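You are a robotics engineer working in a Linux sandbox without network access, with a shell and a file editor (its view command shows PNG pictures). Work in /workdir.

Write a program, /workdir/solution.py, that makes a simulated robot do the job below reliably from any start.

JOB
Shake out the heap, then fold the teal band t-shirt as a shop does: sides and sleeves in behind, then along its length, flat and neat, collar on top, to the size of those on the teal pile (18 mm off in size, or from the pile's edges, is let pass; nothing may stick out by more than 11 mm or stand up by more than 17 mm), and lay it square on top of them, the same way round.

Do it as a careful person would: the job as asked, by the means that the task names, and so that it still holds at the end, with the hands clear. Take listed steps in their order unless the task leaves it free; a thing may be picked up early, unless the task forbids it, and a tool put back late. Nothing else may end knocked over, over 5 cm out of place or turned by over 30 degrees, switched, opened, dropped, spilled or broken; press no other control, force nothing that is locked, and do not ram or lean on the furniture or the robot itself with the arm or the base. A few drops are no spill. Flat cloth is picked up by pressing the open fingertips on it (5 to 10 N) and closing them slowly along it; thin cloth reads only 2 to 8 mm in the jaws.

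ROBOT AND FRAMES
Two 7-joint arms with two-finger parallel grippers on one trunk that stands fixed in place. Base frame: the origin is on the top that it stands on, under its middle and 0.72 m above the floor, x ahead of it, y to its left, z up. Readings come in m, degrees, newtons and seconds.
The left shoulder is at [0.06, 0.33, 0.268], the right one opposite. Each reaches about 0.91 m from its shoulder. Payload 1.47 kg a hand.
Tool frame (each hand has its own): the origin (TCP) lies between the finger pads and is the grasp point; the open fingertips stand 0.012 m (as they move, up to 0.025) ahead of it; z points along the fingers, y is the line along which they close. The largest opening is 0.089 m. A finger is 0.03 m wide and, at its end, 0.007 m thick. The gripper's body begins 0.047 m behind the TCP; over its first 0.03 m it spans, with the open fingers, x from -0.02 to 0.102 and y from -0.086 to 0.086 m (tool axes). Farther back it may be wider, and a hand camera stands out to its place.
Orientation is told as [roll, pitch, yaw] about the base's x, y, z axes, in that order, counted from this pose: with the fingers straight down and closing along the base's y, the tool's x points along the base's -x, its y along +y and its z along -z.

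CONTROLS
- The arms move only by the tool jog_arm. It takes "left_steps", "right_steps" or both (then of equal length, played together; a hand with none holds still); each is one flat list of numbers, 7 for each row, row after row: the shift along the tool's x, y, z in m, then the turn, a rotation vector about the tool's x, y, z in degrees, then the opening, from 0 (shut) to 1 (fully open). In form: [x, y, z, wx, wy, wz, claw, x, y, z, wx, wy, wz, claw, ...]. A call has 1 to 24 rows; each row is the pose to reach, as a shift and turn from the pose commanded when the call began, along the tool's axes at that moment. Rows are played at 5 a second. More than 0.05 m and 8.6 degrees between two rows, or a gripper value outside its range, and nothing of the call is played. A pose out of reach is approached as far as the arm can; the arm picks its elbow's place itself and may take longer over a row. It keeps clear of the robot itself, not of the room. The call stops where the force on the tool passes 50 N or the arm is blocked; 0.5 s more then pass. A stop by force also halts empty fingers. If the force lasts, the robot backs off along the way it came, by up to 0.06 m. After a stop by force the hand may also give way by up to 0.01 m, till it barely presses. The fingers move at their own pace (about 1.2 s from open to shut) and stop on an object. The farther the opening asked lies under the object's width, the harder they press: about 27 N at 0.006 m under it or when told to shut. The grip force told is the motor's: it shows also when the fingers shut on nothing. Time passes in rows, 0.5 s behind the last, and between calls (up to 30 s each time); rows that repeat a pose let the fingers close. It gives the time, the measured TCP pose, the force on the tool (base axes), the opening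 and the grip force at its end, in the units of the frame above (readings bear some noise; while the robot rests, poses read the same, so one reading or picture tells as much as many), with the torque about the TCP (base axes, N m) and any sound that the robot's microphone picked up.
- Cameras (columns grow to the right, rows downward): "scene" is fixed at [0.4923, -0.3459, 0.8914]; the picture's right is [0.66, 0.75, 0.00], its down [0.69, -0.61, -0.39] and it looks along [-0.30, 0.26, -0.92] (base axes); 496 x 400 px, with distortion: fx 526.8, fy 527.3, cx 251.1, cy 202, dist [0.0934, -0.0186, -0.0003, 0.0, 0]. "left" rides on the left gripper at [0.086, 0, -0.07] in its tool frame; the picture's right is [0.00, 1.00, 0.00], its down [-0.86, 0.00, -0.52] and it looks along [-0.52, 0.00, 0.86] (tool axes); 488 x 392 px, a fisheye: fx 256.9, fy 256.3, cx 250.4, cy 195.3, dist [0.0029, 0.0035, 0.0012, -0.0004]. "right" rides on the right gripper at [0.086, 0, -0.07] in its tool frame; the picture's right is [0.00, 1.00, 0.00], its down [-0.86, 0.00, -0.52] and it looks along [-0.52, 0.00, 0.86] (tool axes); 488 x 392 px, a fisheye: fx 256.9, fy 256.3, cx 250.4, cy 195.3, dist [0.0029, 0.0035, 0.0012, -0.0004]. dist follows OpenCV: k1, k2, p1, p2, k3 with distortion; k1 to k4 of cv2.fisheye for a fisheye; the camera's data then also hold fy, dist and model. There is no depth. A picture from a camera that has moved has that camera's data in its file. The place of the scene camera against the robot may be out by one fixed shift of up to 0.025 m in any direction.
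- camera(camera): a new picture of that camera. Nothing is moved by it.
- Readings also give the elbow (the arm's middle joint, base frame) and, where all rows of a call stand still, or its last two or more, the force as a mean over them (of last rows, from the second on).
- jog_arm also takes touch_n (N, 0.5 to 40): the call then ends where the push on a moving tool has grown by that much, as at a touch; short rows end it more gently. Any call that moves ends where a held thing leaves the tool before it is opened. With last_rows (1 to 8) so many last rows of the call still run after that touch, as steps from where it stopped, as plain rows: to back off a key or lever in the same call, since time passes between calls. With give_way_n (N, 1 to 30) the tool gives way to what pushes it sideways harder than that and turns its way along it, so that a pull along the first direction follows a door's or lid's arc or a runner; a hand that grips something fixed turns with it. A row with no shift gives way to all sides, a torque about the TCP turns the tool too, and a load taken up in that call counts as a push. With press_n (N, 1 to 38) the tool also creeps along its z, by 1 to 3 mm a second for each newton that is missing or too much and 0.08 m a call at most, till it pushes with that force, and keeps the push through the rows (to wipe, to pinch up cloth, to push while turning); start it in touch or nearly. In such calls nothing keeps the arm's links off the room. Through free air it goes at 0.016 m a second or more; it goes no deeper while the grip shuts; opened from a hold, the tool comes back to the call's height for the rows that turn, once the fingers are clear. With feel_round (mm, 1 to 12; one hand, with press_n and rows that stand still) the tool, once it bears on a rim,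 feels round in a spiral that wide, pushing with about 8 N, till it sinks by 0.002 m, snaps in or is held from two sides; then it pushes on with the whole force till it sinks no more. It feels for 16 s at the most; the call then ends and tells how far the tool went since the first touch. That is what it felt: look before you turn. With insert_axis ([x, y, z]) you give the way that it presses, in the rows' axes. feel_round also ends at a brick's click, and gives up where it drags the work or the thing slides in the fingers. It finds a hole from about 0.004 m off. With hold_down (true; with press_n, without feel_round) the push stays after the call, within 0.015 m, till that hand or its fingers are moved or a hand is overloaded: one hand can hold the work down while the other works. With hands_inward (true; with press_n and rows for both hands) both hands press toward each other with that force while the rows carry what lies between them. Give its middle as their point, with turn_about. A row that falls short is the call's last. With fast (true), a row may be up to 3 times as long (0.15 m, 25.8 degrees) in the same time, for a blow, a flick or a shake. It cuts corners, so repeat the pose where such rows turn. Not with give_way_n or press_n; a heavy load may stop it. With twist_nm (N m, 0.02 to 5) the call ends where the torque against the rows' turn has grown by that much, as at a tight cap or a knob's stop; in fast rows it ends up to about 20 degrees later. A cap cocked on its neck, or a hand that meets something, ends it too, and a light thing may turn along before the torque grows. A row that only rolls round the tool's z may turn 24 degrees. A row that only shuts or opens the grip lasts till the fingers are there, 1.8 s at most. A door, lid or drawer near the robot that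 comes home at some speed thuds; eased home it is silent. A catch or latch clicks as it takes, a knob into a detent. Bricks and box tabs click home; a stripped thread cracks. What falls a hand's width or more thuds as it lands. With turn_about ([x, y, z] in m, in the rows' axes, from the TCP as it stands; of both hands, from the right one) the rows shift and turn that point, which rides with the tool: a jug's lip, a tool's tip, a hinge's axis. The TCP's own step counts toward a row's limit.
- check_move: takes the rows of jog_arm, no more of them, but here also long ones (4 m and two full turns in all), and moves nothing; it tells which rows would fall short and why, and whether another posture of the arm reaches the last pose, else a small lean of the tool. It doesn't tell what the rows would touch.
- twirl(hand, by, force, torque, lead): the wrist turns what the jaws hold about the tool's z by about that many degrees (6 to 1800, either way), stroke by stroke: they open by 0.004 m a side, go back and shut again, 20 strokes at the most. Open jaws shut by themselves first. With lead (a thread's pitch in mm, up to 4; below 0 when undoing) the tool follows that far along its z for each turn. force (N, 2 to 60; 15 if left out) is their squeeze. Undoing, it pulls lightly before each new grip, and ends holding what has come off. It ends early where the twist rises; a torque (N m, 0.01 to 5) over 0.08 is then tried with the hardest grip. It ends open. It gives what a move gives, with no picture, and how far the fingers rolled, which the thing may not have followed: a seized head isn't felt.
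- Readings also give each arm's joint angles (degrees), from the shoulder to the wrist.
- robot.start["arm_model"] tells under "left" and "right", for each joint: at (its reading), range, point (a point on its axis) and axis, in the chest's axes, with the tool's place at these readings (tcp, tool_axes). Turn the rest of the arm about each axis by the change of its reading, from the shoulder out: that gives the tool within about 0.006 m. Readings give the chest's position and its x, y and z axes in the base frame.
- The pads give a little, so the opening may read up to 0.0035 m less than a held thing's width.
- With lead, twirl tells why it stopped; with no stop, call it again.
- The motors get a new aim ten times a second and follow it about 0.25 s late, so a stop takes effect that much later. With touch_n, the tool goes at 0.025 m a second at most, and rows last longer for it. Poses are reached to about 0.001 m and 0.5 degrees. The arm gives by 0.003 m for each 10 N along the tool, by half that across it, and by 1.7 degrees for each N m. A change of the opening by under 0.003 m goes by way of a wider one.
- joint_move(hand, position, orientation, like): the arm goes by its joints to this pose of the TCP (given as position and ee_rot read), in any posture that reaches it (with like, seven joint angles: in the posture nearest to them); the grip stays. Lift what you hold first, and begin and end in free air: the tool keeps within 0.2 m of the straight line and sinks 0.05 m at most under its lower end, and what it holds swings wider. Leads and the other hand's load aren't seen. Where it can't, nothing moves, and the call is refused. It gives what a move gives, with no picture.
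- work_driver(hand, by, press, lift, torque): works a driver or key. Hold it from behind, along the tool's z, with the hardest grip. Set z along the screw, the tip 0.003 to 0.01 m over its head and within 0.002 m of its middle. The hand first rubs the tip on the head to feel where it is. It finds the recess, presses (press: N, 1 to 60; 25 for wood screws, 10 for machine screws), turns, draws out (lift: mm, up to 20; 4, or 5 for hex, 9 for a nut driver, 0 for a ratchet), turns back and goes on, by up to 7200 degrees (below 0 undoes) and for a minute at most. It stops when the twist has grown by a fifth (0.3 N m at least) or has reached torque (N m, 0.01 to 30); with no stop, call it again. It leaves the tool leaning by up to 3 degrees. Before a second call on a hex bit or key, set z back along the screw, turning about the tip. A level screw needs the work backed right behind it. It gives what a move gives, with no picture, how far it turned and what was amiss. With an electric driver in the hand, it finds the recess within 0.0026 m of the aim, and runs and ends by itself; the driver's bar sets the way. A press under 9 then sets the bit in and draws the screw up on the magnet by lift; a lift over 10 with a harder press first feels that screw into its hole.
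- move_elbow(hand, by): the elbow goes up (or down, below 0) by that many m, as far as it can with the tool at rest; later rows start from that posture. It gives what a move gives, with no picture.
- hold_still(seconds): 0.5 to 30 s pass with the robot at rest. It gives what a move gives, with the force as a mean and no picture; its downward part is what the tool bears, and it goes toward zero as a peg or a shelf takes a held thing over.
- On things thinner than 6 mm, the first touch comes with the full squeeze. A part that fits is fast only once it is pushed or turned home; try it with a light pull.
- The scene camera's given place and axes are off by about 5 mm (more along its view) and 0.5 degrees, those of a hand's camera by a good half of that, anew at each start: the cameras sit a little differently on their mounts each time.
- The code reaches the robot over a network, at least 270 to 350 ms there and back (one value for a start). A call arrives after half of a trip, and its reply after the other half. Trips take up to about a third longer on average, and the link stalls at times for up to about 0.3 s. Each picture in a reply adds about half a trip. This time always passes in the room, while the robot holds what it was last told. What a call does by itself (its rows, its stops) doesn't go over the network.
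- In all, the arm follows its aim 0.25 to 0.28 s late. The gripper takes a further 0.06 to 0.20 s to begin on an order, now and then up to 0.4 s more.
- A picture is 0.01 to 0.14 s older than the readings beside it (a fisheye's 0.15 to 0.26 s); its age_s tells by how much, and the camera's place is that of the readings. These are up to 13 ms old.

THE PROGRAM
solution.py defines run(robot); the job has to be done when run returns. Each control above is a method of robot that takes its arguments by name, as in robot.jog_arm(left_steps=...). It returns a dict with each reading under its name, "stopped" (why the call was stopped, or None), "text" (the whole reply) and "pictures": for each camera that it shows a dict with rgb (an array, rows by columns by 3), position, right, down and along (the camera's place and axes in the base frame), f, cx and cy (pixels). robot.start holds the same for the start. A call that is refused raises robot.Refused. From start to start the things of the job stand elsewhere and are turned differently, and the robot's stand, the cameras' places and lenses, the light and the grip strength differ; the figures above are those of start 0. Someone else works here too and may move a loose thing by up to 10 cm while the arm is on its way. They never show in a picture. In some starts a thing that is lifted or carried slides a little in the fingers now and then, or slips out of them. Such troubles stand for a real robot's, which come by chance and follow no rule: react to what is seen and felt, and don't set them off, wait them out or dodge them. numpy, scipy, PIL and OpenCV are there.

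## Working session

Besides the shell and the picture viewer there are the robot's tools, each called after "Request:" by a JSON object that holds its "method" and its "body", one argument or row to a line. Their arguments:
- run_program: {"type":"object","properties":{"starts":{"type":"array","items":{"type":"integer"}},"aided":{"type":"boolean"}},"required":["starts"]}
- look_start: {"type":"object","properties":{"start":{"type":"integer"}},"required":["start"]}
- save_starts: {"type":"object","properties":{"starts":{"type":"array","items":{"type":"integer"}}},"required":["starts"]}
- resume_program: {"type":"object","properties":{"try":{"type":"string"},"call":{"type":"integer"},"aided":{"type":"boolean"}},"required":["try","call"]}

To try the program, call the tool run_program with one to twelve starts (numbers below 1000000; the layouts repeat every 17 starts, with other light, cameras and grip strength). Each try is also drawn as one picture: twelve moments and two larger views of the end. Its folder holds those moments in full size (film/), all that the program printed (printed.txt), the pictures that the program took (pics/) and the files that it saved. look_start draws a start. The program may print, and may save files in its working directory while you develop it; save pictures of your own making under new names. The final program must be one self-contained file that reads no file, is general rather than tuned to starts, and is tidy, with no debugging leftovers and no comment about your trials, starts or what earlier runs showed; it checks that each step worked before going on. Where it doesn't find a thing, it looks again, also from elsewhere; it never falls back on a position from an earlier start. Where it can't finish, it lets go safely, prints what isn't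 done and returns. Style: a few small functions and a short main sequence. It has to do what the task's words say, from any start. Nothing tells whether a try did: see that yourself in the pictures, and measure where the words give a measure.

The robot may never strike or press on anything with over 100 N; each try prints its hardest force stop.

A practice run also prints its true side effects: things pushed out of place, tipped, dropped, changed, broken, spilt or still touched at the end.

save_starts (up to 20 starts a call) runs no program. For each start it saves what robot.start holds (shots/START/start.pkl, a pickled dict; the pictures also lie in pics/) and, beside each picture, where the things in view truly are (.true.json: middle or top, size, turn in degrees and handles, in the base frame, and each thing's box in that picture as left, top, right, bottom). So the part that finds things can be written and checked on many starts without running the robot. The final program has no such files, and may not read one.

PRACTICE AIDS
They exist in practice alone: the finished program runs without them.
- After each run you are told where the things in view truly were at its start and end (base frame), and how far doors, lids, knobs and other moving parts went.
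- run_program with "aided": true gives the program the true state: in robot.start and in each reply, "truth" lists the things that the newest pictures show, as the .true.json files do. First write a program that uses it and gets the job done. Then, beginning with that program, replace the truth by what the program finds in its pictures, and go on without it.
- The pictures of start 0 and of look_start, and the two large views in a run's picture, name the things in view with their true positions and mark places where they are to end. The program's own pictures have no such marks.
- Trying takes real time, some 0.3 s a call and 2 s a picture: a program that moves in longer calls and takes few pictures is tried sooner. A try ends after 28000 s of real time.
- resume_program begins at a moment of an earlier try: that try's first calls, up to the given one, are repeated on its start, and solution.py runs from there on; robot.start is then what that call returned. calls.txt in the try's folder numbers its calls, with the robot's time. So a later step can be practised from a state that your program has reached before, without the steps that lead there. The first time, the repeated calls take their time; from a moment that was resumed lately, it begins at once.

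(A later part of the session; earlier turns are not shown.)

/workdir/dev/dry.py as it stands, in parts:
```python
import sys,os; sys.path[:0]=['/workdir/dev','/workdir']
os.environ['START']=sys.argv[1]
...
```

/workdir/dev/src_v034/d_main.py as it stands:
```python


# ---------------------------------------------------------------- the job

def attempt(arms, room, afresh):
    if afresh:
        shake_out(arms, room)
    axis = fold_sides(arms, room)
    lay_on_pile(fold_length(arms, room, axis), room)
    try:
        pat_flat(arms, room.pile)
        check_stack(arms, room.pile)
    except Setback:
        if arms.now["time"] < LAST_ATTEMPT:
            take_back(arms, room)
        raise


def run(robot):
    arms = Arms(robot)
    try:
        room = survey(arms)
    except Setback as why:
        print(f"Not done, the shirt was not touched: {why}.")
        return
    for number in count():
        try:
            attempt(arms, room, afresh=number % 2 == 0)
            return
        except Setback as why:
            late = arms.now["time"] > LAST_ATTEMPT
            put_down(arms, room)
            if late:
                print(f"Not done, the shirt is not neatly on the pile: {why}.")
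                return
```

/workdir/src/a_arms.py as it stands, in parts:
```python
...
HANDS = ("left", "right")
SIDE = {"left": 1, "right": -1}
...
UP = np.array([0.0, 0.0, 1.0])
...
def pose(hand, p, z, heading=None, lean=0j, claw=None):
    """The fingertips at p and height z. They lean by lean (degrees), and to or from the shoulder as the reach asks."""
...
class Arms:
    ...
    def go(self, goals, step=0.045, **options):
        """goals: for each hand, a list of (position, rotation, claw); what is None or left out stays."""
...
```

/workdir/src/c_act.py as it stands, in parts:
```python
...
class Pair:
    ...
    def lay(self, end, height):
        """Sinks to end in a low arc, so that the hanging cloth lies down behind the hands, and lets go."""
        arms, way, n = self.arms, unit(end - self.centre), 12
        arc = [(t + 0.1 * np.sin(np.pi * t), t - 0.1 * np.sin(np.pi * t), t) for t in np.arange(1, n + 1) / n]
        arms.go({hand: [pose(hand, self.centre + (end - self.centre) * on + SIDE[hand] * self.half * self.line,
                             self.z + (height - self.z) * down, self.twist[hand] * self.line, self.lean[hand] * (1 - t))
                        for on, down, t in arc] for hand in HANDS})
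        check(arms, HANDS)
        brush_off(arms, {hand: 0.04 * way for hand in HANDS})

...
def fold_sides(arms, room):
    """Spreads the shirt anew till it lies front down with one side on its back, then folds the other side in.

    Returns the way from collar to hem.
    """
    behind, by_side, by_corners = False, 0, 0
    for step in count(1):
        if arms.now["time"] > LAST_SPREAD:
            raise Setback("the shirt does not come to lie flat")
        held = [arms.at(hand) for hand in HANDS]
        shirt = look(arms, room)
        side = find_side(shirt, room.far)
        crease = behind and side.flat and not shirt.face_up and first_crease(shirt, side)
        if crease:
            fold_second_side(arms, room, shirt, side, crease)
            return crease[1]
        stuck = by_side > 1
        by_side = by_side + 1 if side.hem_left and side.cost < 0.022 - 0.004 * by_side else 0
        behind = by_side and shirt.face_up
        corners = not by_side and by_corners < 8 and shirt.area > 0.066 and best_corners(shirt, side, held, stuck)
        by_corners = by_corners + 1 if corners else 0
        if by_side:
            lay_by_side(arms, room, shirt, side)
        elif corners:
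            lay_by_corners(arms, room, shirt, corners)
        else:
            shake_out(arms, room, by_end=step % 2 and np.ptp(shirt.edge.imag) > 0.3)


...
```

```bash
cd /workdir; for r in 035_start130 034_start106 035_start123 035_start119 034_start116 034_start113 034_start118 034_start102; do echo == $r; grep -E "^(SEEN|SIDE|CORNERS|FOLD|SHAKE|ENDSHAKE)" runs/$r/log.txt | python -c "
import sys,re
for l in sys.stdin:
    if l.startswith('SEEN'):
        g=lambda k: (re.search(k+r'[=: ]+\(?([^,\s]+)',l) or [0,'?'])[1]
        print('  ',l[:330].strip())
    else: print(l.split()[0])
"; done | cut -c1-330 | head -120
```

```text
== 035_start130
SHAKE
   SEEN area 0.108 up False {'cost': 0.0123, 'sign': -1, 'axis': (-0.6612+0.7502j), 'out': (0.7502+0.6612j), 'neck': (0.4525-0.2426j), 'top_axis': (-0.76+0.65j), 'hem': (0.2892+0.1727j), 'low_axis': (-0.5698+0.8218j), 'square': np.False_, 'flat': np.False_, 'hem_left': np.True_}
SIDE
   SEEN area 0.125 up True {'cost': 0.0126, 'sign': -1, 'axis': (0.0708+0.9975j), 'out': (0.9975-0.0708j), 'neck': (0.3161-0.3585j), 'top_axis': (0.0479+0.9989j), 'hem': (0.5002+0.0554j), 'low_axis': (0.0174+0.9998j), 'square': np.True_, 'flat': np.False_, 'hem_left': np.True_}
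SIDE
   SEEN area 0.134 up False {'cost': 0.0074, 'sign': -1, 'axis': (0.0065+1j), 'out': (1-0.0065j), 'neck': (0.3163-0.3418j), 'top_axis': (0.0106+0.9999j), 'hem': (0.4895+0.1267j), 'low_axis': (0.0242+0.9997j), 'square': np.True_, 'flat': np.True_, 'hem_left': np.True_}
SIDE
   SEEN area 0.137 up True {'cost': 0.0074, 'sign': -1, 'axis': (-0.0015+1j), 'out': (1+0.0015j), 'neck': (0.3101-0.3642j), 'top_axis': (0.0003+1j), 'hem': (0.4826+0.1141j), 'low_axis': (-0.0587+0.9983j), 'square': np.True_, 'flat': np.True_, 'hem_left': np.True_}
SIDE
   SEEN area 0.139 up False {'cost': 0.0081, 'sign': -1, 'axis': (-0.0248+0.9997j), 'out': (0.9997+0.0248j), 'neck': (0.3137-0.3691j), 'top_axis': (-0.0049+1j), 'hem': (0.4746+0.1117j), 'low_axis': (-0.0475+0.9989j), 'square': np.False_, 'flat': np.False_, 'hem_left': np.True_}
CORNERS
== 034_start106
SHAKE
   SEEN area 0.104 up True {'cost': 0.0137, 'sign': -1, 'axis': (-0.6351+0.7724j), 'out': (0.7724+0.6351j), 'neck': (0.4331-0.3724j), 'top_axis': (-0.6694+0.7429j), 'hem': (0.2776+0.0669j), 'low_axis': (-0.4219+0.9066j), 'square': np.False_, 'flat': np.False_, 'hem_left': np.True_}
SIDE
   SEEN area 0.152 up False {'cost': 0.0054, 'sign': -1, 'axis': (0.1138+0.9935j), 'out': (0.9935-0.1138j), 'neck': (0.3029-0.4689j), 'top_axis': (0.1487+0.9889j), 'hem': (0.5292-0.0143j), 'low_axis': (0.1038+0.9946j), 'square': np.True_, 'flat': np.True_, 'hem_left': np.True_}
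SIDE
   SEEN area 0.141 up True {'cost': 0.0036, 'sign': -1, 'axis': (-0.0354+0.9994j), 'out': (0.9994+0.0354j), 'neck': (0.3233-0.4472j), 'top_axis': (-0.0439+0.999j), 'hem': (0.4814+0.0422j), 'low_axis': (-0.0387+0.9993j), 'square': np.True_, 'flat': np.True_, 'hem_left': np.True_}
SIDE
   SEEN area 0.138 up False {'cost': 0.007, 'sign': -1, 'axis': (-0.0302+0.9995j), 'out': (0.9995+0.0302j), 'neck': (0.3134-0.4515j), 'top_axis': (0.0203+0.9998j), 'hem': (0.4729+0.0338j), 'low_axis': (-0.0199+0.9998j), 'square': np.True_, 'flat': np.True_, 'hem_left': np.True_}
FOLD
   SEEN area 0.057 up False {'cost': 0.061, 'sign': -1, 'axis': (-0.8227+0.5685j), 'out': (0.5685+0.8227j), 'neck': (0.4666-0.2894j), 'top_axis': (-0.9773+0.212j), 'hem': (0.2856-0.035j), 'low_axis': (-0.8071-0.5905j), 'square': np.True_, 'flat': np.False_, 'hem_left': np.True_}
ENDSHAKE
   SEEN area 0.077 up True {'cost': 0.0427, 'sign': 1, 'axis': (0.9759+0.2184j), 'out': (-0.2184+0.9759j), 'neck': (0.1818-0.24j), 'top_axis': (0.9878+0.156j), 'hem': (0.4643-0.0598j), 'low_axis': (0.8899-0.4562j), 'square': np.True_, 'flat': np.False_, 'hem_left': np.True_}
CORNERS
   SEEN area 0.136 up False {'cost': 0.0112, 'sign': 1, 'axis': (-0.6011-0.7992j), 'out': (0.7992-0.6011j), 'neck': (0.4557-0.0368j), 'top_axis': (-0.6089-0.7932j), 'hem': (0.3146-0.4977j), 'low_axis': (-0.5263-0.8503j), 'square': np.True_, 'flat': np.False_, 'hem_left': np.False_}
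CORNERS
   SEEN area 0.133 up True {'cost': 0.0348, 'sign': -1, 'axis': (-0.8898+0.4564j), 'out': (0.4564+0.8898j), 'neck': (0.5831-0.2931j), 'top_axis': (-0.9751+0.2218j), 'hem': (0.2512+0.0638j), 'low_axis': (-0.6791+0.7341j), 'square': np.False_, 'flat': np.False_, 'hem_left': np.True_}
CORNERS
   SEEN area 0.140 up False {'cost': 0.0124, 'sign': -1, 'axis': (-0.382+0.9242j), 'out': (0.9242+0.382j), 'neck': (0.4623-0.3671j), 'top_axis': (-0.3908+0.9205j), 'hem': (0.4427+0.0748j), 'low_axis': (-0.3967+0.918j), 'square': np.True_, 'flat': np.False_, 'hem_left': np.True_}
SIDE
   SEEN area 0.122 up True {'cost': 0.0097, 'sign': -1, 'axis': (0.026+0.9997j), 'out': (0.9997-0.026j), 'neck': (0.3058-0.428j), 'top_axis': (-0.0237+0.9997j), 'hem': (0.4727-0.0027j), 'low_axis': (0.014+0.9999j), 'square': np.True_, 'flat': np.False_, 'hem_left': np.True_}
SIDE
   SEEN area 0.128 up False {'cost': 0.0069, 'sign': -1, 'axis': (-0.0648+0.9979j), 'out': (0.9979+0.0648j), 'neck': (0.3062-0.4237j), 'top_axis': (-0.0081+1j), 'hem': (0.4449+0.0534j), 'low_axis': (-0.1383+0.9904j), 'square': np.True_, 'flat': np.False_, 'hem_left': np.True_}
SIDE
   SEEN area 0.130 up True {'cost': 0.0076, 'sign': -1, 'axis': (-0.0509+0.9987j), 'out': (0.9987+0.0509j), 'neck': (0.3058-0.4402j), 'top_axis': (-0.0619+0.9981j), 'hem': (0.4484+0.0261j), 'low_axis': (-0.0335+0.9994j), 'square': np.False_, 'flat': np.False_, 'hem_left': np.True_}
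SIDE
== 035_start123
SHAKE
   SEEN area 0.106 up False {'cost': 0.0165, 'sign': -1, 'axis': (-0.7714+0.6363j), 'out': (0.6363+0.7714j), 'neck': (0.4286-0.3005j), 'top_axis': (-0.835+0.5502j), 'hem': (0.211+0.0682j), 'low_axis': (-0.9989+0.0467j), 'square': np.True_, 'flat': np.False_, 'hem_left': np.True_}
SIDE
   SEEN area 0.078 up False {'cost': 0.0252, 'sign': -1, 'axis': (-0.3046+0.9525j), 'out': (0.9525+0.3046j), 'neck': (0.3488-0.4012j), 'top_axis': (0.1074+0.9942j), 'hem': (0.3636-0.0154j), 'low_axis': (0.1709+0.9853j), 'square': np.True_, 'flat': np.False_, 'hem_left': np.True_}
CORNERS
   SEEN area 0.100 up False {'cost': 0.0177, 'sign': -1, 'axis': (-0.6349+0.7726j), 'out': (0.7726+0.6349j), 'neck': (0.4257-0.3452j), 'top_axis': (-0.7577+0.6526j), 'hem': (0.2749+0.0809j), 'low_axis': (-0.5273+0.8497j), 'square': np.False_, 'flat': np.False_, 'hem_left': np.True_}
SIDE
   SEEN area 0.086 up False {'cost': 0.0306, 'sign': -1, 'axis': (-0.3965+0.918j), 'out': (0.918+0.3965j), 'neck': (0.3445-0.4606j), 'top_axis': (0.1138+0.9935j), 'hem': (0.3175-0.0124j), 'low_axis': (0.0506+0.9987j), 'square': np.False_, 'flat': np.False_, 'hem_left': np.True_}
CORNERS
== 035_start119
SHAKE
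   SEEN area 0.073 up False {'cost': 0.0437, 'sign': 1, 'axis': (-0.331-0.9436j), 'out': (0.9436-0.331j), 'neck': (0.2782+0.0762j), 'top_axis': (-0.5308-0.8475j), 'hem': (0.2827-0.3571j), 'low_axis': (-0.3331-0.9429j), 'square': np.False_, 'flat': np.False_, 'hem_left': np.False_}
CORNERS
   SEEN area 0.105 up True {'cost': 0.0163, 'sign': -1, 'axis': (-0.7066+0.7076j), 'out': (0.7076+0.7066j), 'neck': (0.4445-0.2644j), 'top_axis': (-0.7635+0.6458j), 'hem': (0.2496+0.153j), 'low_axis': (-0.6634+0.7482j), 'square': np.False_, 'flat': np.False_, 'hem_left': np.True_}
SIDE
   SEEN area 0.147 up False {'cost': 0.0085, 'sign': -1, 'axis': (0.1469+0.9892j), 'out': (0.9892-0.1469j), 'neck': (0.3048-0.3911j), 'top_axis': (0.1799+0.9837j), 'hem': (0.5469+0.0571j), 'low_axis': (0.051+0.9987j), 'square': np.True_, 'flat': np.True_, 'hem_left': np.True_}
SIDE
   SEEN area 0.141 up True {'cost': 0.0074, 'sign': -1, 'axis': (0.03+0.9995j), 'out': (0.9995-0.03j), 'neck': (0.3106-0.3764j), 'top_axis': (0.0085+1j), 'hem': (0.5031+0.1085j), 'low_axis': (-0.0021+1j), 'square': np.True_, 'flat': np.True_, 'hem_left': np.True_}
SIDE
== 034_start116
SHAKE
   SEEN area 0.066 up True {'cost': 0.0535, 'sign': -1, 'axis': (0.9952-0.0978j), 'out': (-0.0978-0.9952j), 'neck': (0.1908-0.0587j), 'top_axis': (0.9913-0.1313j), 'hem': (0.4298-0.1729j), 'low_axis': (0.7974+0.6035j), 'square': np.True_, 'flat': np.False_, 'hem_left': np.True_}
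ENDSHAKE
   SEEN area 0.099 up True {'cost': 0.0165, 'sign': -1, 'axis': (-0.7409+0.6716j), 'out': (0.6716+0.7409j), 'neck': (0.4042-0.2026j), 'top_axis': (-0.7787+0.6274j), 'hem': (0.2018+0.1799j), 'low_axis': (-0.9992-0.0395j), 'square': np.False_, 'flat': np.False_, 'hem_left': np.True_}
SIDE
   SEEN area 0.086 up False {'cost': 0.0276, 'sign': -1, 'axis': (-0.3745+0.9272j), 'out': (0.9272+0.3745j), 'neck': (0.3462-0.3155j), 'top_axis': (0.1725+0.985j), 'hem': (0.3313+0.0962j), 'low_axis': (-0.131+0.9914j), 'square': np.False_, 'flat': np.False_, 'hem_left': np.True_}
CORNERS
   SEEN area 0.108 up True {'cost': 0.0138, 'sign': -1, 'axis': (-0.6752+0.7377j), 'out': (0.7377+0.6752j), 'neck': (0.463-0.259j), 'top_axis': (-0.658+0.7531j), 'hem': (0.2796+0.1829j), 'low_axis': (-0.6702+0.7422j), 'square': np.False_, 'flat': np.False_, 'hem_left': np.True_}
SIDE
   SEEN area 0.158 up False {'cost': 0.0101, 'sign': -1, 'axis': (0.203+0.9792j), 'out': (0.9792-0.203j), 'neck': (0.3393-0.3674j), 'top_axis': (0.203+0.9792j), 'hem': (0.6087+0.0699j), 'low_axis': (0.2106+0.9776j), 'square': np.True_, 'flat': np.False_, 'hem_left': np.True_}
SIDE
   SEEN area 0.142 up True {'cost': 0.0106, 'sign': -1, 'axis': (0.05+0.9987j), 'out': (0.9987-0.05j), 'neck': (0.3461-0.3524j), 'top_axis': (-0.0222+0.9998j), 'hem': (0.5473+0.1265j), 'low_axis': (0.0343+0.9994j), 'square': np.True_, 'flat': np.True_, 'hem_left': np.True_}
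SIDE
   SEEN area 0.141 up False {'cost': 0.0099, 'sign': -1, 'axis': (0.0309+0.9995j), 'out': (0.9995-0.0309j), 'neck': (0.3488-0.349j), 'top_axis': (0.0395+0.9992j), 'hem': (0.539+0.1292j), 'low_axis': (0.0171+0.9999j), 'square': np.True_, 'flat': np.True_, 'hem_left': np.True_}
FOLD
== 034_start113
SHAKE
   SEEN area 0.099 up False {'cost': 0.0132, 'sign': -1, 'axis': (-0.5855+0.8107j), 'out': (0.8107+0.5855j), 'neck': (0.3523-0.3032j), 'top_axis': (-0.5376+0.8432j), 'hem': (0.2225+0.1519j), 'low_axis': (-0.7687+0.6396j), 'square': np.False_, 'flat': np.False_, 'hem_left': np.True_}
SIDE
   SEEN area 0.109 up False {'cost': 0.0136, 'sign': -1, 'axis': (-0.0895+0.996j), 'out': (0.996+0.0895j), 'neck': (0.3021-0.3683j), 'top_axis': (-0.0043+1j), 'hem': (0.4067+0.0276j), 'low_axis': (-0.1232+0.9924j), 'square': np.False_, 'flat': np.False_, 'hem_left': np.True_}
SIDE
   SEEN area 0.131 up True {'cost': 0.0071, 'sign': -1, 'axis': (0.0202+0.9998j), 'out': (0.9998-0.0202j), 'neck': (0.2937-0.3252j), 'top_axis': (0.0554+0.9985j), 'hem': (0.4758+0.1472j), 'low_axis': (0.007+1j), 'square': np.True_, 'flat': np.True_, 'hem_left': np.True_}
SIDE
   SEEN area 0.138 up False {'cost': 0.0061, 'sign': -1, 'axis': (0.0142+0.9999j), 'out': (0.9999-0.0142j), 'neck': (0.3002-0.3668j), 'top_axis': (-0.0006+1j), 'hem': (0.4813+0.1117j), 'low_axis': (0.0065+1j), 'square': np.True_, 'flat': np.True_, 'hem_left': np.True_}
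FOLD
== 034_start118
SHAKE
   SEEN area 0.101 up False {'cost': 0.0167, 'sign': -1, 'axis': (-0.5856+0.8106j), 'out': (0.8106+0.5856j), 'neck': (0.4094-0.3293j), 'top_axis': (-0.7822+0.623j), 'hem': (0.2922+0.0817j), 'low_axis': (-0.5295+0.8483j), 'square': np.False_, 'flat': np.False_, 'hem_left': np.True_}
SIDE
   SEEN area 0.116 up False {'cost': 0.0112, 'sign': -1, 'axis': (0.0207+0.9998j), 'out': (0.9998-0.0207j), 'neck': (0.3043-0.4432j), 'top_axis': (0.0727+0.9974j), 'hem': (0.4565-0.049j), 'low_axis': (-0.0558+0.9984j), 'square': np.False_, 'flat': np.False_, 'hem_left': np.True_}
SIDE
   SEEN area 0.140 up True {'cost': 0.0071, 'sign': -1, 'axis': (0.0887+0.9961j), 'out': (0.9961-0.0887j), 'neck': (0.3082-0.4223j), 'top_axis': (0.0656+0.9978j), 'hem': (0.523+0.0379j), 'low_axis': (0.0865+0.9963j), 'square': np.True_, 'flat': np.True_, 'hem_left': np.True_}
SIDE
   SEEN area 0.140 up False {'cost': 0.0066, 'sign': -1, 'axis': (0.005+1j), 'out': (1-0.005j), 'neck': (0.3096-0.4588j), 'top_axis': (0.0253+0.9997j), 'hem': (0.4858+0.0196j), 'low_axis': (-0.0094+1j), 'square': np.True_, 'flat': np.True_, 'hem_left': np.True_}
FOLD
   SEEN area 0.052 up False {'cost': 0.0577, 'sign': -1, 'axis': (0.8866-0.4624j), 'out': (-0.4624-0.8866j), 'neck': (0.3022-0.0985j), 'top_axis': (0.9967+0.0813j), 'hem': (0.5093-0.3244j), 'low_axis': (0.9904+0.1379j), 'square': np.True_, 'flat': np.False_, 'hem_left': np.False_}
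ENDSHAKE
   SEEN area 0.062 up True {'cost': 0.0498, 'sign': 1, 'axis': (0.8815+0.4722j), 'out': (-0.4722+0.8815j), 'neck': (0.1761-0.2415j), 'top_axis': (0.9922+0.1247j), 'hem': (0.3696-0.0257j), 'low_axis': (0.9673-0.2535j), 'square': np.True_, 'flat': np.False_, 'hem_left': np.True_}
SHAKE
   SEEN area 0.100 up False {'cost': 0.0122, 'sign': 1, 'axis': (-0.542-0.8404j), 'out': (0.8404-0.542j), 'neck': (0.3647+0.0137j), 'top_axis': (-0.5313-0.8472j), 'hem': (0.2578-0.4531j), 'low_axis': (-0.5997-0.8002j), 'square': np.False_, 'flat': np.False_, 'hem_left': np.False_}
CORNERS
   SEEN area 0.102 up True {'cost': 0.0386, 'sign': -1, 'axis': (0.9909-0.1345j), 'out': (-0.1345-0.9909j), 'neck': (0.1914-0.1253j), 'top_axis': (0.9975-0.0713j), 'hem': (0.5879-0.3331j), 'low_axis': (0.9995+0.0301j), 'square': np.False_, 'flat': np.False_, 'hem_left': np.True_}
CORNERS
   SEEN area 0.130 up False {'cost': 0.0183, 'sign': -1, 'axis': (-0.4056+0.914j), 'out': (0.914+0.4056j), 'neck': (0.4702-0.3705j), 'top_axis': (-0.3165+0.9486j), 'hem': (0.4398+0.0636j), 'low_axis': (-0.3242+0.946j), 'square': np.True_, 'flat': np.False_, 'hem_left': np.True_}
SIDE
   SEEN area 0.131 up True {'cost': 0.0116, 'sign': -1, 'axis': (0.0114+0.9999j), 'out': (0.9999-0.0114j), 'neck': (0.2975-0.4633j), 'top_axis': (-0.0791+0.9969j), 'hem': (0.476+0.0121j), 'low_axis': (0.0094+1j), 'square': np.True_, 'flat': np.True_, 'hem_left': np.True_}
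SIDE
   SEEN area 0.139 up False {'cost': 0.0068, 'sign': -1, 'axis': (0.0017+1j), 'out': (1-0.0017j), 'neck': (0.3081-0.4573j), 'top_axis': (0.0088+1j), 'hem': (0.4822+0.0206j), 'low_axis': (0.022+0.9998j), 'square': np.True_, 'flat': np.True_, 'hem_left': np.True_}
FOLD
== 034_start102
SHAKE
   SEEN area 0.111 up False {'cost': 0.0133, 'sign': -1, 'axis': (-0.718+0.6961j), 'out': (0.6961+0.718j), 'neck': (0.4459-0.2605j), 'top_axis': (-0.7636+0.6457j), 'hem': (0.2434+0.1553j), 'low_axis': (-0.6277+0.7784j), 'square': np.False_, 'flat': np.False_, 'hem_left': np.True_}
SIDE
   SEEN area 0.138 up True {'cost': 0.0117, 'sign': -1, 'axis': (0.0204+0.9998j), 'out': (0.9998-0.0204j), 'neck': (0.3167-0.3688j), 'top_axis': (0.0456+0.999j), 'hem': (0.4978+0.1007j), 'low_axis': (-0.017+0.9999j), 'square': np.True_, 'flat': np.True_, 'hem_left': np.True_}
SIDE
   SEEN area 0.139 up False {'cost': 0.0076, 'sign': -1, 'axis': (0.0123+0.9999j), 'out': (0.9999-0.0123j), 'neck': (0.3106-0.3707j), 'top_axis': (0.0265+0.9996j), 'hem': (0.4901+0.1061j), 'low_axis': (-0.0026+1j), 'square': np.True_, 'flat': np.True_, 'hem_left': np.True_}
FOLD
   SEEN area 0.074 up False {'cost': 0.0452, 'sign': -1, 'axis': (0.5904-0.8071j), 'out': (-0.8071-0.5904j), 'neck': (0.3043-0.0658j), 'top_axis': (0.8798-0.4753j), 'hem': (0.4061-0.4149j), 'low_axis': (0.6997-0.7144j), 'square': np.False_, 'flat': np.False_, 'hem_left': np.False_}
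CORNERS
   SEEN area 0.111 up True {'cost': 0.0173, 'sign': 1, 'axis': (-0.6828-0.7306j), 'out': (0.7306-0.6828j), 'neck': (0.4194+0.0568j), 'top_axis': (-0.597-0.8022j), 'hem': (0.2361-0.3719j), 'low_axis': (-0.8902-0.4556j), 'square': np.False_, 'flat': np.False_, 'hem_left': np.False_}
CORNERS
```

```bash
cd /workdir; export OMP_NUM_THREADS=1 OPENBLAS_NUM_THREADS=1; cp -r src dev/src_v035; python - <<'E'
import sys
sys.path.insert(0,'/workdir/dev'); from sub import sub
sub('src/c_act.py',[
("    behind, by_side, by_corners = False, 0, 0\n","    behind, by_side, lays = False, 0, 0\n"),
("not by_side and by_corners < 8 and","not by_side and lays < 8 and"),
("        by_corners = by_corners + 1 if corners else 0\n","        lays = lays + 1 if by_side or corners else 0\n"),
("""        arms.go({hand: [pose(hand, self.centre + (end - self.centre) * on + SIDE[hand] * self.half * self.line,
                             self.z + (height - self.z) * down, self.twist[hand] * self.line, self.lean[hand] * (1 - t))
                        for on, down, t in arc] for hand in HANDS})
""","""        goals = {hand: [pose(hand, self.centre + (end - self.centre) * on + SIDE[hand] * self.half * self.line,
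                             self.z + (height - self.z) * down, self.twist[hand] * self.line, self.lean[hand] * (1 - t))
                        for on, down, t in arc] for hand in HANDS}
        arms.go({hand: [(at + 0.012 * abs(rot.as_matrix()[2, 0]) * UP, rot) for at, rot, _ in goal] for hand, goal in goals.items()})
"""),
])
E
sh dev/build.sh; (timeout 250 python dev/dry.py 16 | tail -15) & (timeout 250 python dev/dry.py 9 > /tmp/d9.txt; tail -8 /tmp/d9.txt); wait
```

```text
  !! arms close call 71 row 0 0.039 [0.46 0.15 0.02] [0.29 0.15 0.02]
  !! arms close call 72 row 0 0.043 [0.46 0.13 0.04] [0.29 0.13 0.04]
PACKET beyond 0.0000 fill 0.993 call 78 t 167
  !! arms close call 83 row 4 0.043 [0.46 0.05 0.26] [0.29 0.05 0.26]
PAT call 90 t 198
STACK beyond 0.0002 fill 1.013 call 95 t 217
DONE call 95 t 217
time 216.95000000000002
SHAKE call 2 t 3
CORNERS call 30 t 66
CORNERS call 41 t 89
SIDE call 52 t 113
FOLD call 63 t 135
STRIP beyond 0.0044 fill 1.002 call 69 t 147
PACKET beyond 0.0000 fill 0.991 call 78 t 166
PAT call 89 t 193
STACK beyond 0.0003 fill 1.013 call 94 t 213
DONE call 94 t 213
time 212.89999999999998
```

```bash
cd /workdir; cat src/a_arms.py src/b_see.py src/c_act.py src/d_main.py > solution.py; cp solution.py dev/final_B.py; python -c "import ast;ast.parse(open('solution.py').read())"; wc solution.py; grep -n "LAST_" solution.py
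```

```text
  862  5569 42640 solution.py
26:LAST_ATTEMPT, LAST_SPREAD = 800, 1100     # seconds after which these are not begun any more
696:        if arms.now["time"] > LAST_SPREAD:
841:        if arms.now["time"] < LAST_ATTEMPT:
858:            late = arms.now["time"] > LAST_ATTEMPT
```

Request:
{"method": "run_program", "body": {
  "starts": [190]
}}

```text
start 190: the program ran to its end; ended at 20 s after 13 calls; force stops 0; side effects: none; picture: runs/036_start190/film.png
truly, at the start (base frame, m): teal band t-shirt middle [0.269, 0.019, 0.035], its own corners (two of the hem, then the upper outer ends) [[0.192, -0.007, 0.002], [0.256, 0.038, 0.001], [0.32, -0.067, 0.001], [0.186, 0.064, 0.003]], the middle of its top edge [0.374, 0.004, 0.002], 17% lying open
truly, at the end (base frame, m): teal band t-shirt middle [0.269, 0.019, 0.035], its own corners (two of the hem, then the upper outer ends) [[0.192, -0.007, 0.002], [0.256, 0.038, 0.001], [0.32, -0.067, 0.001], [0.186, 0.064, 0.003]], the middle of its top edge [0.374, 0.004, 0.002], 17% lying open
Not done, the shirt was not touched: the pile is not in sight.
```

```bash
cd /workdir; ls shots | tr '\n' ' '; ls runs/036_start190 runs/036_start190/pics; cat shots/3/pics/000_scene.true.json 2>/dev/null | head -c 3000
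```

```text
0 1 10 1003 1004 1005 1006 1007 1008 11 12 13 14 15 16 17 18 19 2 20 21 22 3 37 4 5 54 6 7 71 8 9 runs/036_start190:
calls.txt
film
film.png
pics
printed.txt
solution.py

runs/036_start190/pics:
000_left.json
000_left.png
000_right.json
000_right.png
000_scene.json
000_scene.png
004_right.json
004_right.png
006_left.json
006_left.png
008_left.json
008_left.png
011_left.json
011_left.png
013_left.json
013_left.png
015_left.json
015_left.png
{"time_s": 0.0, "things": [{"name": "teal band t-shirt", "centre": [0.269, 0.019, 0.035], "corners": [[0.28, -0.085, 0.006], [0.388, -0.002, 0.007], [0.274, 0.112, 0.01], [0.143, 0.042, 0.004]], "top_z": 0.127, "own_corners": [[0.192, -0.007, 0.002], [0.256, 0.038, 0.001], [0.32, -0.067, 0.001], [0.186, 0.064, 0.003]], "lies_open": 0.17, "neck": [0.374, 0.004, 0.002], "box": [210, 241, 310, 377]}]}
```

View /workdir/runs/036_start190/film.png

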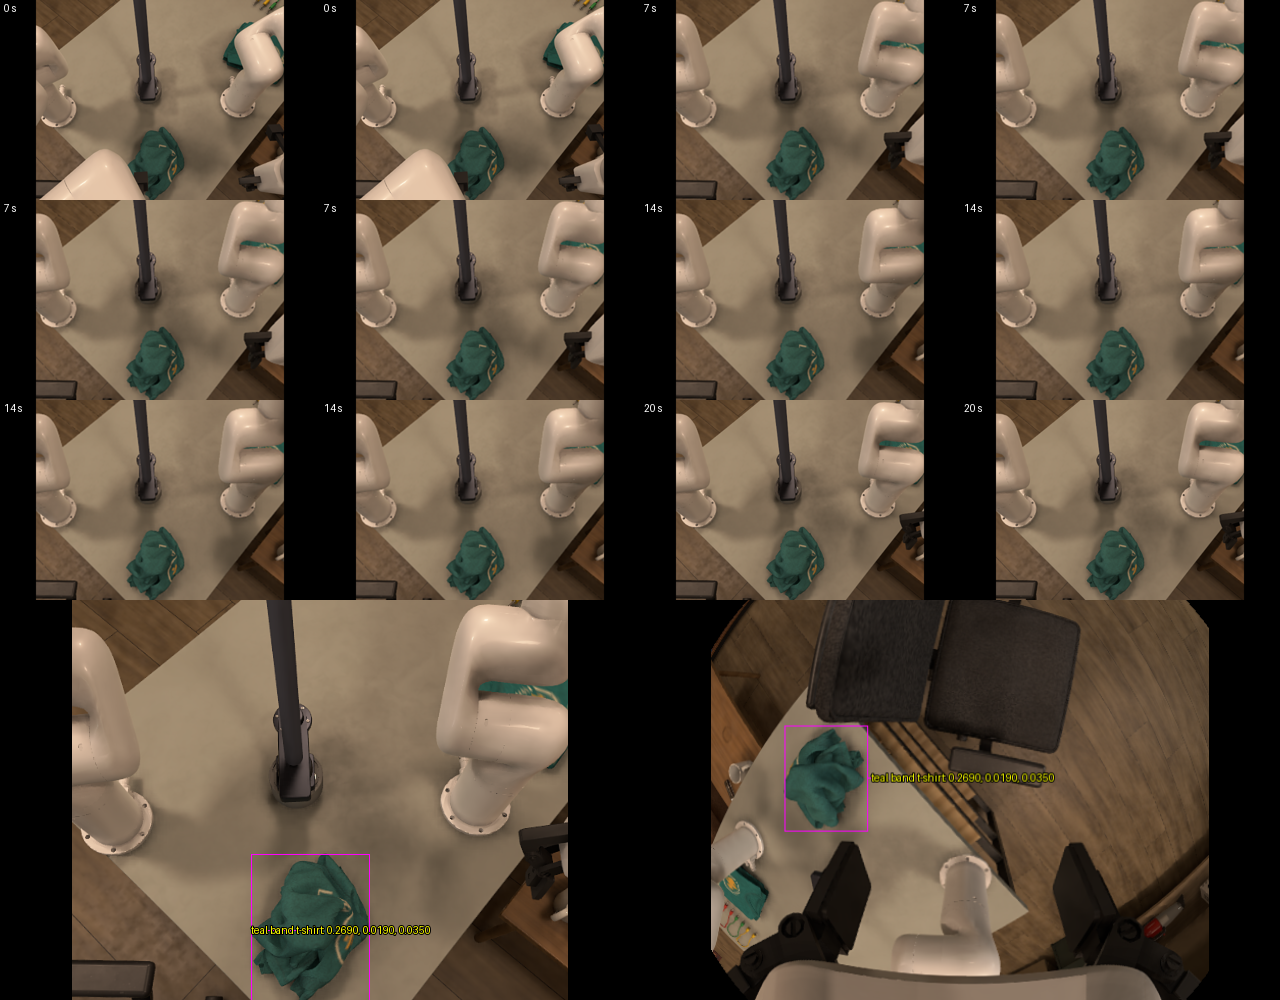

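Request:
{"method": "run_program", "body": {
  "starts": [191,192,193,194,195,196,197,198,199,200,201,202]
}}

```text
start 191: the program ran to its end; ended at 517 s after 193 calls; force stops 0; side effects: none; picture: runs/037_start191/film.png
truly, at the start (base frame, m): teal band t-shirt middle [0.409, -0.328, 0.035], its own corners (two of the hem, then the upper outer ends) [[0.338, -0.291, 0.002], [0.414, -0.306, 0.001], [0.383, -0.425, 0.001], [0.384, -0.237, 0.003]], the middle of its top edge [0.472, -0.414, 0.002], 17% lying open; folded teal t-shirt middle [0.358, 0.209, 0.031], turned 105.0 degrees; folded teal t-shirt middle [0.359, 0.2, 0.01], turned 102.0 degrees
truly, at the end (base frame, m): teal band t-shirt middle [0.366, 0.216, 0.053], its own corners (two of the hem, then the upper outer ends) [[0.265, 0.122, 0.047], [0.247, 0.235, 0.054], [0.384, 0.183, 0.05], [0.35, 0.26, 0.058]], the middle of its top edge [0.254, 0.186, 0.059], 27% lying open; folded teal t-shirt middle [0.358, 0.209, 0.031], turned 105.0 degrees; folded teal t-shirt middle [0.359, 0.2, 0.01], turned 102.0 degrees; green jack plug middle [0.359, 0.44, 0.007], turned 180.0 degrees; green jack plug middle [0.325, 0.44, 0.007], turned -180.0 degrees; red jack plug middle [0.392, 0.44, 0.007], turned -180.0 degrees; yellow jack plug middle [0.292, 0.44, 0.007], turned 180.0 degrees; red jack plug middle [0.426, 0.44, 0.007], turned 180.0 degrees; yellow jack plug middle [0.258, 0.44, 0.007], turned -180.0 degrees

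start 192: the program ran to its end; ended at 374 s after 143 calls; force stops 0; side effects: none; picture: runs/037_start192/film.png
truly, at the start (base frame, m): teal band t-shirt middle [0.525, -0.114, 0.035], its own corners (two of the hem, then the upper outer ends) [[0.448, -0.09, 0.002], [0.526, -0.091, 0.001], [0.516, -0.214, 0.001], [0.485, -0.029, 0.003]], the middle of its top edge [0.601, -0.188, 0.002], 17% lying open; folded teal t-shirt middle [0.417, 0.356, 0.031], turned 111.0 degrees; folded teal t-shirt middle [0.419, 0.35, 0.01], turned 108.0 degrees
truly, at the end (base frame, m): teal band t-shirt middle [0.421, 0.359, 0.052], its own corners (two of the hem, then the upper outer ends) [[0.317, 0.273, 0.045], [0.311, 0.367, 0.049], [0.431, 0.314, 0.05], [0.386, 0.405, 0.058]], the middle of its top edge [0.313, 0.332, 0.054], 28% lying open; folded teal t-shirt middle [0.417, 0.356, 0.031], turned 111.0 degrees; folded teal t-shirt middle [0.419, 0.35, 0.01], turned 108.0 degrees; green jack plug middle [0.41, 0.589, 0.007], turned 180.0 degrees; red jack plug middle [0.442, 0.589, 0.007], turned 180.0 degrees; green jack plug middle [0.375, 0.589, 0.007], turned 180.0 degrees

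start 193: the program ran to its end; ended at 383 s after 143 calls; force stops 0; side effects: none; picture: runs/037_start193/film.png
truly, at the start (base frame, m): teal band t-shirt middle [0.498, -0.132, 0.035], its own corners (two of the hem, then the upper outer ends) [[0.417, -0.136, 0.002], [0.491, -0.11, 0.001], [0.524, -0.229, 0.001], [0.43, -0.065, 0.003]], the middle of its top edge [0.595, -0.175, 0.002], 17% lying open; folded teal t-shirt middle [0.423, 0.336, 0.031], turned 74.0 degrees; folded teal t-shirt middle [0.425, 0.334, 0.01], turned 71.0 degrees
truly, at the end (base frame, m): teal band t-shirt middle [0.428, 0.342, 0.052], its own corners (two of the hem, then the upper outer ends) [[0.31, 0.34, 0.054], [0.327, 0.411, 0.052], [0.407, 0.306, 0.046], [0.433, 0.394, 0.061]], the middle of its top edge [0.318, 0.375, 0.049], 28% lying open; folded teal t-shirt middle [0.423, 0.336, 0.031], turned 74.0 degrees; folded teal t-shirt middle [0.425, 0.334, 0.01], turned 71.0 degrees
truly, parts that move: office chair seat turns from 0 (shut) to 90 (open) degrees: 0 at the start, 0 to 0 on the way, 0 at the end

start 194: the program ran to its end; ended at 644 s after 239 calls; force stops 0; side effects: none; picture: runs/037_start194/film.png
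truly, at the start (base frame, m): teal band t-shirt middle [0.576, -0.214, 0.035], its own corners (two of the hem, then the upper outer ends) [[0.497, -0.199, 0.002], [0.575, -0.191, 0.001], [0.579, -0.314, 0.001], [0.526, -0.134, 0.003]], the middle of its top edge [0.661, -0.279, 0.002], 17% lying open
truly, at the end (base frame, m): teal band t-shirt middle [0.463, 0.289, 0.052], its own corners (two of the hem, then the upper outer ends) [[0.36, 0.231, 0.049], [0.354, 0.364, 0.048], [0.447, 0.246, 0.046], [0.445, 0.327, 0.054]], the middle of its top edge [0.345, 0.327, 0.053], 29% lying open; folded teal t-shirt middle [0.454, 0.291, 0.031], turned 80.0 degrees; folded teal t-shirt middle [0.457, 0.294, 0.01], turned 78.0 degrees

start 195: the program ran to its end; ended at 938 s after 344 calls; force stops 0; side effects: none; picture: runs/037_start195/film.png
truly, at the start (base frame, m): teal band t-shirt middle [0.505, -0.209, 0.035], its own corners (two of the hem, then the upper outer ends) [[0.425, -0.195, 0.002], [0.503, -0.186, 0.001], [0.509, -0.309, 0.001], [0.454, -0.129, 0.003]], the middle of its top edge [0.59, -0.272, 0.002], 17% lying open; folded teal t-shirt middle [0.441, 0.349, 0.031], turned 82.0 degrees; folded teal t-shirt middle [0.444, 0.352, 0.01], turned 79.0 degrees
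truly, at the end (base frame, m): teal band t-shirt middle [0.448, 0.35, 0.052], its own corners (two of the hem, then the upper outer ends) [[0.332, 0.32, 0.055], [0.34, 0.398, 0.055], [0.43, 0.319, 0.049], [0.424, 0.405, 0.055]], the middle of its top edge [0.331, 0.36, 0.055], 27% lying open; folded teal t-shirt middle [0.441, 0.349, 0.031], turned 82.0 degrees; folded teal t-shirt middle [0.444, 0.352, 0.01], turned 79.0 degrees

start 196: the program ran to its end; ended at 598 s after 224 calls; force stops 0; side effects: none; picture: runs/037_start196/film.png
truly, at the start (base frame, m): teal band t-shirt middle [0.617, -0.155, 0.035], its own corners (two of the hem, then the upper outer ends) [[0.536, -0.16, 0.002], [0.609, -0.133, 0.001], [0.644, -0.251, 0.001], [0.548, -0.09, 0.003]], the middle of its top edge [0.714, -0.196, 0.002], 17% lying open; folded teal t-shirt middle [0.54, 0.341, 0.031], turned 106.0 degrees; folded teal t-shirt middle [0.541, 0.332, 0.01], turned 103.0 degrees
truly, at the end (base frame, m): teal band t-shirt middle [0.545, 0.346, 0.052], its own corners (two of the hem, then the upper outer ends) [[0.438, 0.254, 0.05], [0.432, 0.375, 0.052], [0.557, 0.341, 0.047], [0.524, 0.381, 0.055]], the middle of its top edge [0.433, 0.328, 0.055], 29% lying open; folded teal t-shirt middle [0.54, 0.341, 0.031], turned 106.0 degrees; folded teal t-shirt middle [0.541, 0.332, 0.01], turned 103.0 degrees

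start 197: the program ran to its end; ended at 477 s after 175 calls; force stops 0; side effects: none; picture: runs/037_start197/film.png
truly, at the start (base frame, m): teal band t-shirt middle [0.608, -0.146, 0.035], its own corners (two of the hem, then the upper outer ends) [[0.527, -0.15, 0.002], [0.601, -0.124, 0.001], [0.634, -0.243, 0.001], [0.54, -0.08, 0.003]], the middle of its top edge [0.705, -0.189, 0.002], 17% lying open; folded teal t-shirt middle [0.544, 0.262, 0.031], turned 107.0 degrees; folded teal t-shirt middle [0.545, 0.253, 0.01], turned 105.0 degrees
truly, at the end (base frame, m): teal band t-shirt middle [0.552, 0.27, 0.053], its own corners (two of the hem, then the upper outer ends) [[0.453, 0.187, 0.046], [0.443, 0.264, 0.054], [0.58, 0.231, 0.053], [0.513, 0.304, 0.059]], the middle of its top edge [0.431, 0.247, 0.051], 28% lying open; folded teal t-shirt middle [0.544, 0.262, 0.031], turned 107.0 degrees; folded teal t-shirt middle [0.545, 0.253, 0.01], turned 105.0 degrees
truly, parts that move: office chair seat turns from 0 (shut) to 90 (open) degrees: 0 at the start, 0 to 0 on the way, 0 at the end

start 198: the program ran to its end; ended at 393 s after 143 calls; force stops 0; side effects: none; picture: runs/037_start198/film.png
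truly, at the start (base frame, m): teal band t-shirt middle [0.419, -0.175, 0.035], its own corners (two of the hem, then the upper outer ends) [[0.338, -0.171, 0.002], [0.414, -0.152, 0.001], [0.436, -0.273, 0.001], [0.357, -0.103, 0.003]], the middle of its top edge [0.512, -0.226, 0.002], 17% lying open; folded teal t-shirt middle [0.317, 0.296, 0.031], turned 74.0 degrees; folded teal t-shirt middle [0.319, 0.294, 0.01], turned 72.0 degrees
truly, at the end (base frame, m): teal band t-shirt middle [0.327, 0.301, 0.053], its own corners (two of the hem, then the upper outer ends) [[0.203, 0.275, 0.051], [0.264, 0.397, 0.053], [0.292, 0.329, 0.047], [0.32, 0.359, 0.06]], the middle of its top edge [0.219, 0.34, 0.047], 26% lying open; folded teal t-shirt middle [0.317, 0.296, 0.031], turned 74.0 degrees; folded teal t-shirt middle [0.318, 0.294, 0.01], turned 72.0 degrees
truly, parts that move: office chair seat turns from 0 (shut) to 90 (open) degrees: 0 at the start, 0 to 0 on the way, 0 at the end

start 199: the program ran to its end; ended at 1145 s after 427 calls; force stops 0; side effects: none; picture: runs/037_start199/film.png
truly, at the start (base frame, m): teal band t-shirt middle [0.43, -0.184, 0.035], its own corners (two of the hem, then the upper outer ends) [[0.35, -0.19, 0.002], [0.423, -0.162, 0.001], [0.46, -0.279, 0.001], [0.361, -0.119, 0.003]], the middle of its top edge [0.529, -0.223, 0.002], 17% lying open
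truly, at the end (base frame, m): teal band t-shirt middle [0.304, -0.17, 0.01], its own corners (two of the hem, then the upper outer ends) [[0.469, -0.02, 0.002], [0.241, 0.116, 0.011], [0.369, -0.164, 0.001], [0.396, -0.361, 0.007]], the middle of its top edge [0.278, -0.348, 0.002], 52% lying open; folded teal t-shirt middle [0.345, 0.251, 0.031], turned 99.0 degrees; folded teal t-shirt middle [0.345, 0.242, 0.01], turned 96.0 degrees
truly, parts that move: office chair seat turns from 0 (shut) to 90 (open) degrees: 0 at the start, 0 to 0 on the way, 0 at the end
Not done, the shirt is not neatly on the pile: the shirt does not come to lie flat.

start 200: the program ran to its end; ended at 964 s after 345 calls; force stops 0; side effects: none; picture: runs/037_start200/film.png
truly, at the start (base frame, m): teal band t-shirt middle [0.602, -0.129, 0.035], its own corners (two of the hem, then the upper outer ends) [[0.524, -0.11, 0.002], [0.602, -0.106, 0.001], [0.601, -0.229, 0.001], [0.556, -0.046, 0.003]], the middle of its top edge [0.684, -0.196, 0.002], 17% lying open
truly, at the end (base frame, m): teal band t-shirt middle [0.553, 0.349, 0.052], its own corners (two of the hem, then the upper outer ends) [[0.46, 0.267, 0.052], [0.424, 0.363, 0.053], [0.555, 0.3, 0.051], [0.519, 0.397, 0.056]], the middle of its top edge [0.449, 0.332, 0.055], 27% lying open; folded teal t-shirt middle [0.541, 0.345, 0.031], turned 107.0 degrees; folded teal t-shirt middle [0.543, 0.336, 0.01], turned 104.0 degrees

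start 201: the program ran to its end; ended at 374 s after 143 calls; force stops 0; side effects: none; picture: runs/037_start201/film.png
truly, at the start (base frame, m): teal band t-shirt middle [0.628, -0.122, 0.035], its own corners (two of the hem, then the upper outer ends) [[0.548, -0.114, 0.002], [0.625, -0.1, 0.001], [0.64, -0.222, 0.001], [0.571, -0.047, 0.003]], the middle of its top edge [0.718, -0.179, 0.002], 17% lying open; folded teal t-shirt middle [0.557, 0.3, 0.031], turned 97.0 degrees; folded teal t-shirt middle [0.557, 0.291, 0.01], turned 95.0 degrees
truly, at the end (base frame, m): teal band t-shirt middle [0.57, 0.305, 0.052], its own corners (two of the hem, then the upper outer ends) [[0.458, 0.261, 0.049], [0.456, 0.335, 0.051], [0.569, 0.268, 0.053], [0.547, 0.345, 0.06]], the middle of its top edge [0.459, 0.292, 0.048], 27% lying open; folded teal t-shirt middle [0.557, 0.3, 0.031], turned 97.0 degrees; folded teal t-shirt middle [0.557, 0.291, 0.01], turned 95.0 degrees

start 202: the program ran to its end; ended at 1149 s after 428 calls; force stops 0; side effects: none; picture: runs/037_start202/film.png
truly, at the start (base frame, m): teal band t-shirt middle [0.618, -0.157, 0.035], its own corners (two of the hem, then the upper outer ends) [[0.54, -0.135, 0.002], [0.618, -0.134, 0.001], [0.612, -0.257, 0.001], [0.575, -0.073, 0.003]], the middle of its top edge [0.697, -0.228, 0.002], 17% lying open; folded teal t-shirt middle [0.536, 0.32, 0.031], turned 111.0 degrees; folded teal t-shirt middle [0.539, 0.314, 0.01], turned 109.0 degrees
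truly, at the end (base frame, m): teal band t-shirt middle [0.384, -0.115, 0.006], its own corners (two of the hem, then the upper outer ends) [[0.314, 0.082, 0.034], [0.482, 0.108, 0.002], [0.614, -0.231, 0.001], [0.395, -0.235, 0.008]], the middle of its top edge [0.357, -0.33, 0.002], 71% lying open
truly, parts that move: office chair seat turns from 0 (shut) to 90 (open) degrees: 0 at the start, 0 to 0 on the way, 0 at the end
Not done, the shirt is not neatly on the pile: the shirt does not come to lie flat.
```

```bash
cd /workdir; export OMP_NUM_THREADS=1 OPENBLAS_NUM_THREADS=1; cat dev/top.py; python dev/top.py 037; head -30 runs/037_start199/calls.txt | cut -c1-220
```

```text
"""Final stack of each run: both views, height map; true pile outline."""
import sys,re; sys.path[:0]=['/workdir/dev','/workdir']
from height import *
LAY = {0:(.367+.267j,93),1:(.412+.301j,95),2:(.372+.262j,76),4:(.358+.209j,105),5:(.417+.356j,111),6:(.423+.336j,74),7:(.455+.291j,80),8:(.441+.349j,82),9:(.54+.341j,106),10:(.544+.263j,107),11:(.317+.296j,74),12:(.345+.251j,99),13:(.541+.345j,107),14:(.557+.3j,97),15:(.536+.32j,111),16:(.319+.206j,75)}
ims=[]
for a in sys.argv[1:]:
  for d in sorted(glob.glob(f'/workdir/runs/{a}' if '_' in a else f'/workdir/runs/{a}_start*'),key=lambda s:int(s.split('start')[1])):
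    run=os.path.basename(d); s=int(run.split('start')[1]); ps=pics(run); k=-1; found=[]; truth=None
    if os.path.exists(d+'/log.txt'):
        for l in open(d+'/log.txt'):
            if ' camera ' in l: k+=1
            if l.startswith('     truth'): truth=eval(l[10:])
            if l.startswith('STACK'): found.append((k,truth))
    else: found=[(len(ps)-1,None)]
    for k,truth in found:
        c,yaw=LAY[s%17]; ax=np.exp(1j*np.radians(yaw-90)); A,B=load(ps[k-1]),load(ps[k])
        G=c+ax*(0.155+0.14j-0.0007*(np.arange(443)[:,None]+1j*np.arange(400)))
        px=lambda z:np.array([((0.155+0.14j-(z-c)/ax)/0.0007).imag,((0.155+0.14j-(z-c)/ax)/0.0007).real]).T.astype('i4')
        o=[ortho(p,G,0.052).astype(float) for p in(A,B)]; im=np.hstack([o[0][:,:200],o[1][:,200:]])
        im=np.ascontiguousarray((255*np.clip(im/np.percentile(im,98),0,1)**.85).astype('u1'))
        cv2.polylines(im,[px(c+ax*np.array([.122+.1075j,.122-.1075j,-.122-.1075j,-.122+.1075j]))],1,(255,255,255),1)
        if truth:
            for p in truth['corners']: cv2.circle(im,tuple(px(np.array(complex(*p[:2]))).tolist()),3,(255,0,0),-1)
            for p in truth['own_corners']: cv2.circle(im,tuple(px(np.array(complex(*p[:2]))).tolist()),3,(0,0,255),-1)
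        ims.append(label(im,'%s %s'%(run.replace('_start',':'),truth['top_z'] if truth else '')))
        if os.environ.get('H'): ims.append(cv2.resize(sweep(A,B,0.041,c)[1],(400,400)))
grid(ims,min(len(ims),int(os.environ.get('N',4))),'a.png')
1 3.8 s joint_move
2 7.3 s joint_move
3 7.6 s camera
4 9.3 s jog_arm
5 9.6 s camera
6 11.7 s jog_arm
7 11.9 s camera
8 13.2 s jog_arm
9 14.6 s joint_move
10 16.7 s joint_move
11 18.5 s jog_arm
12 18.8 s camera
13 22.2 s jog_arm
14 26.2 s jog_arm
15 34.2 s jog_arm
16 37.0 s jog_arm
17 39.5 s jog_arm
18 44.1 s jog_arm
19 45.9 s jog_arm
20 47.7 s jog_arm
21 49.7 s joint_move
22 51.1 s joint_move
23 52.7 s jog_arm
24 53.0 s camera
25 55.4 s joint_move
26 57.9 s jog_arm
27 65.2 s jog_arm
28 69.8 s jog_arm
29 72.9 s jog_arm
30 78.7 s jog_arm
```

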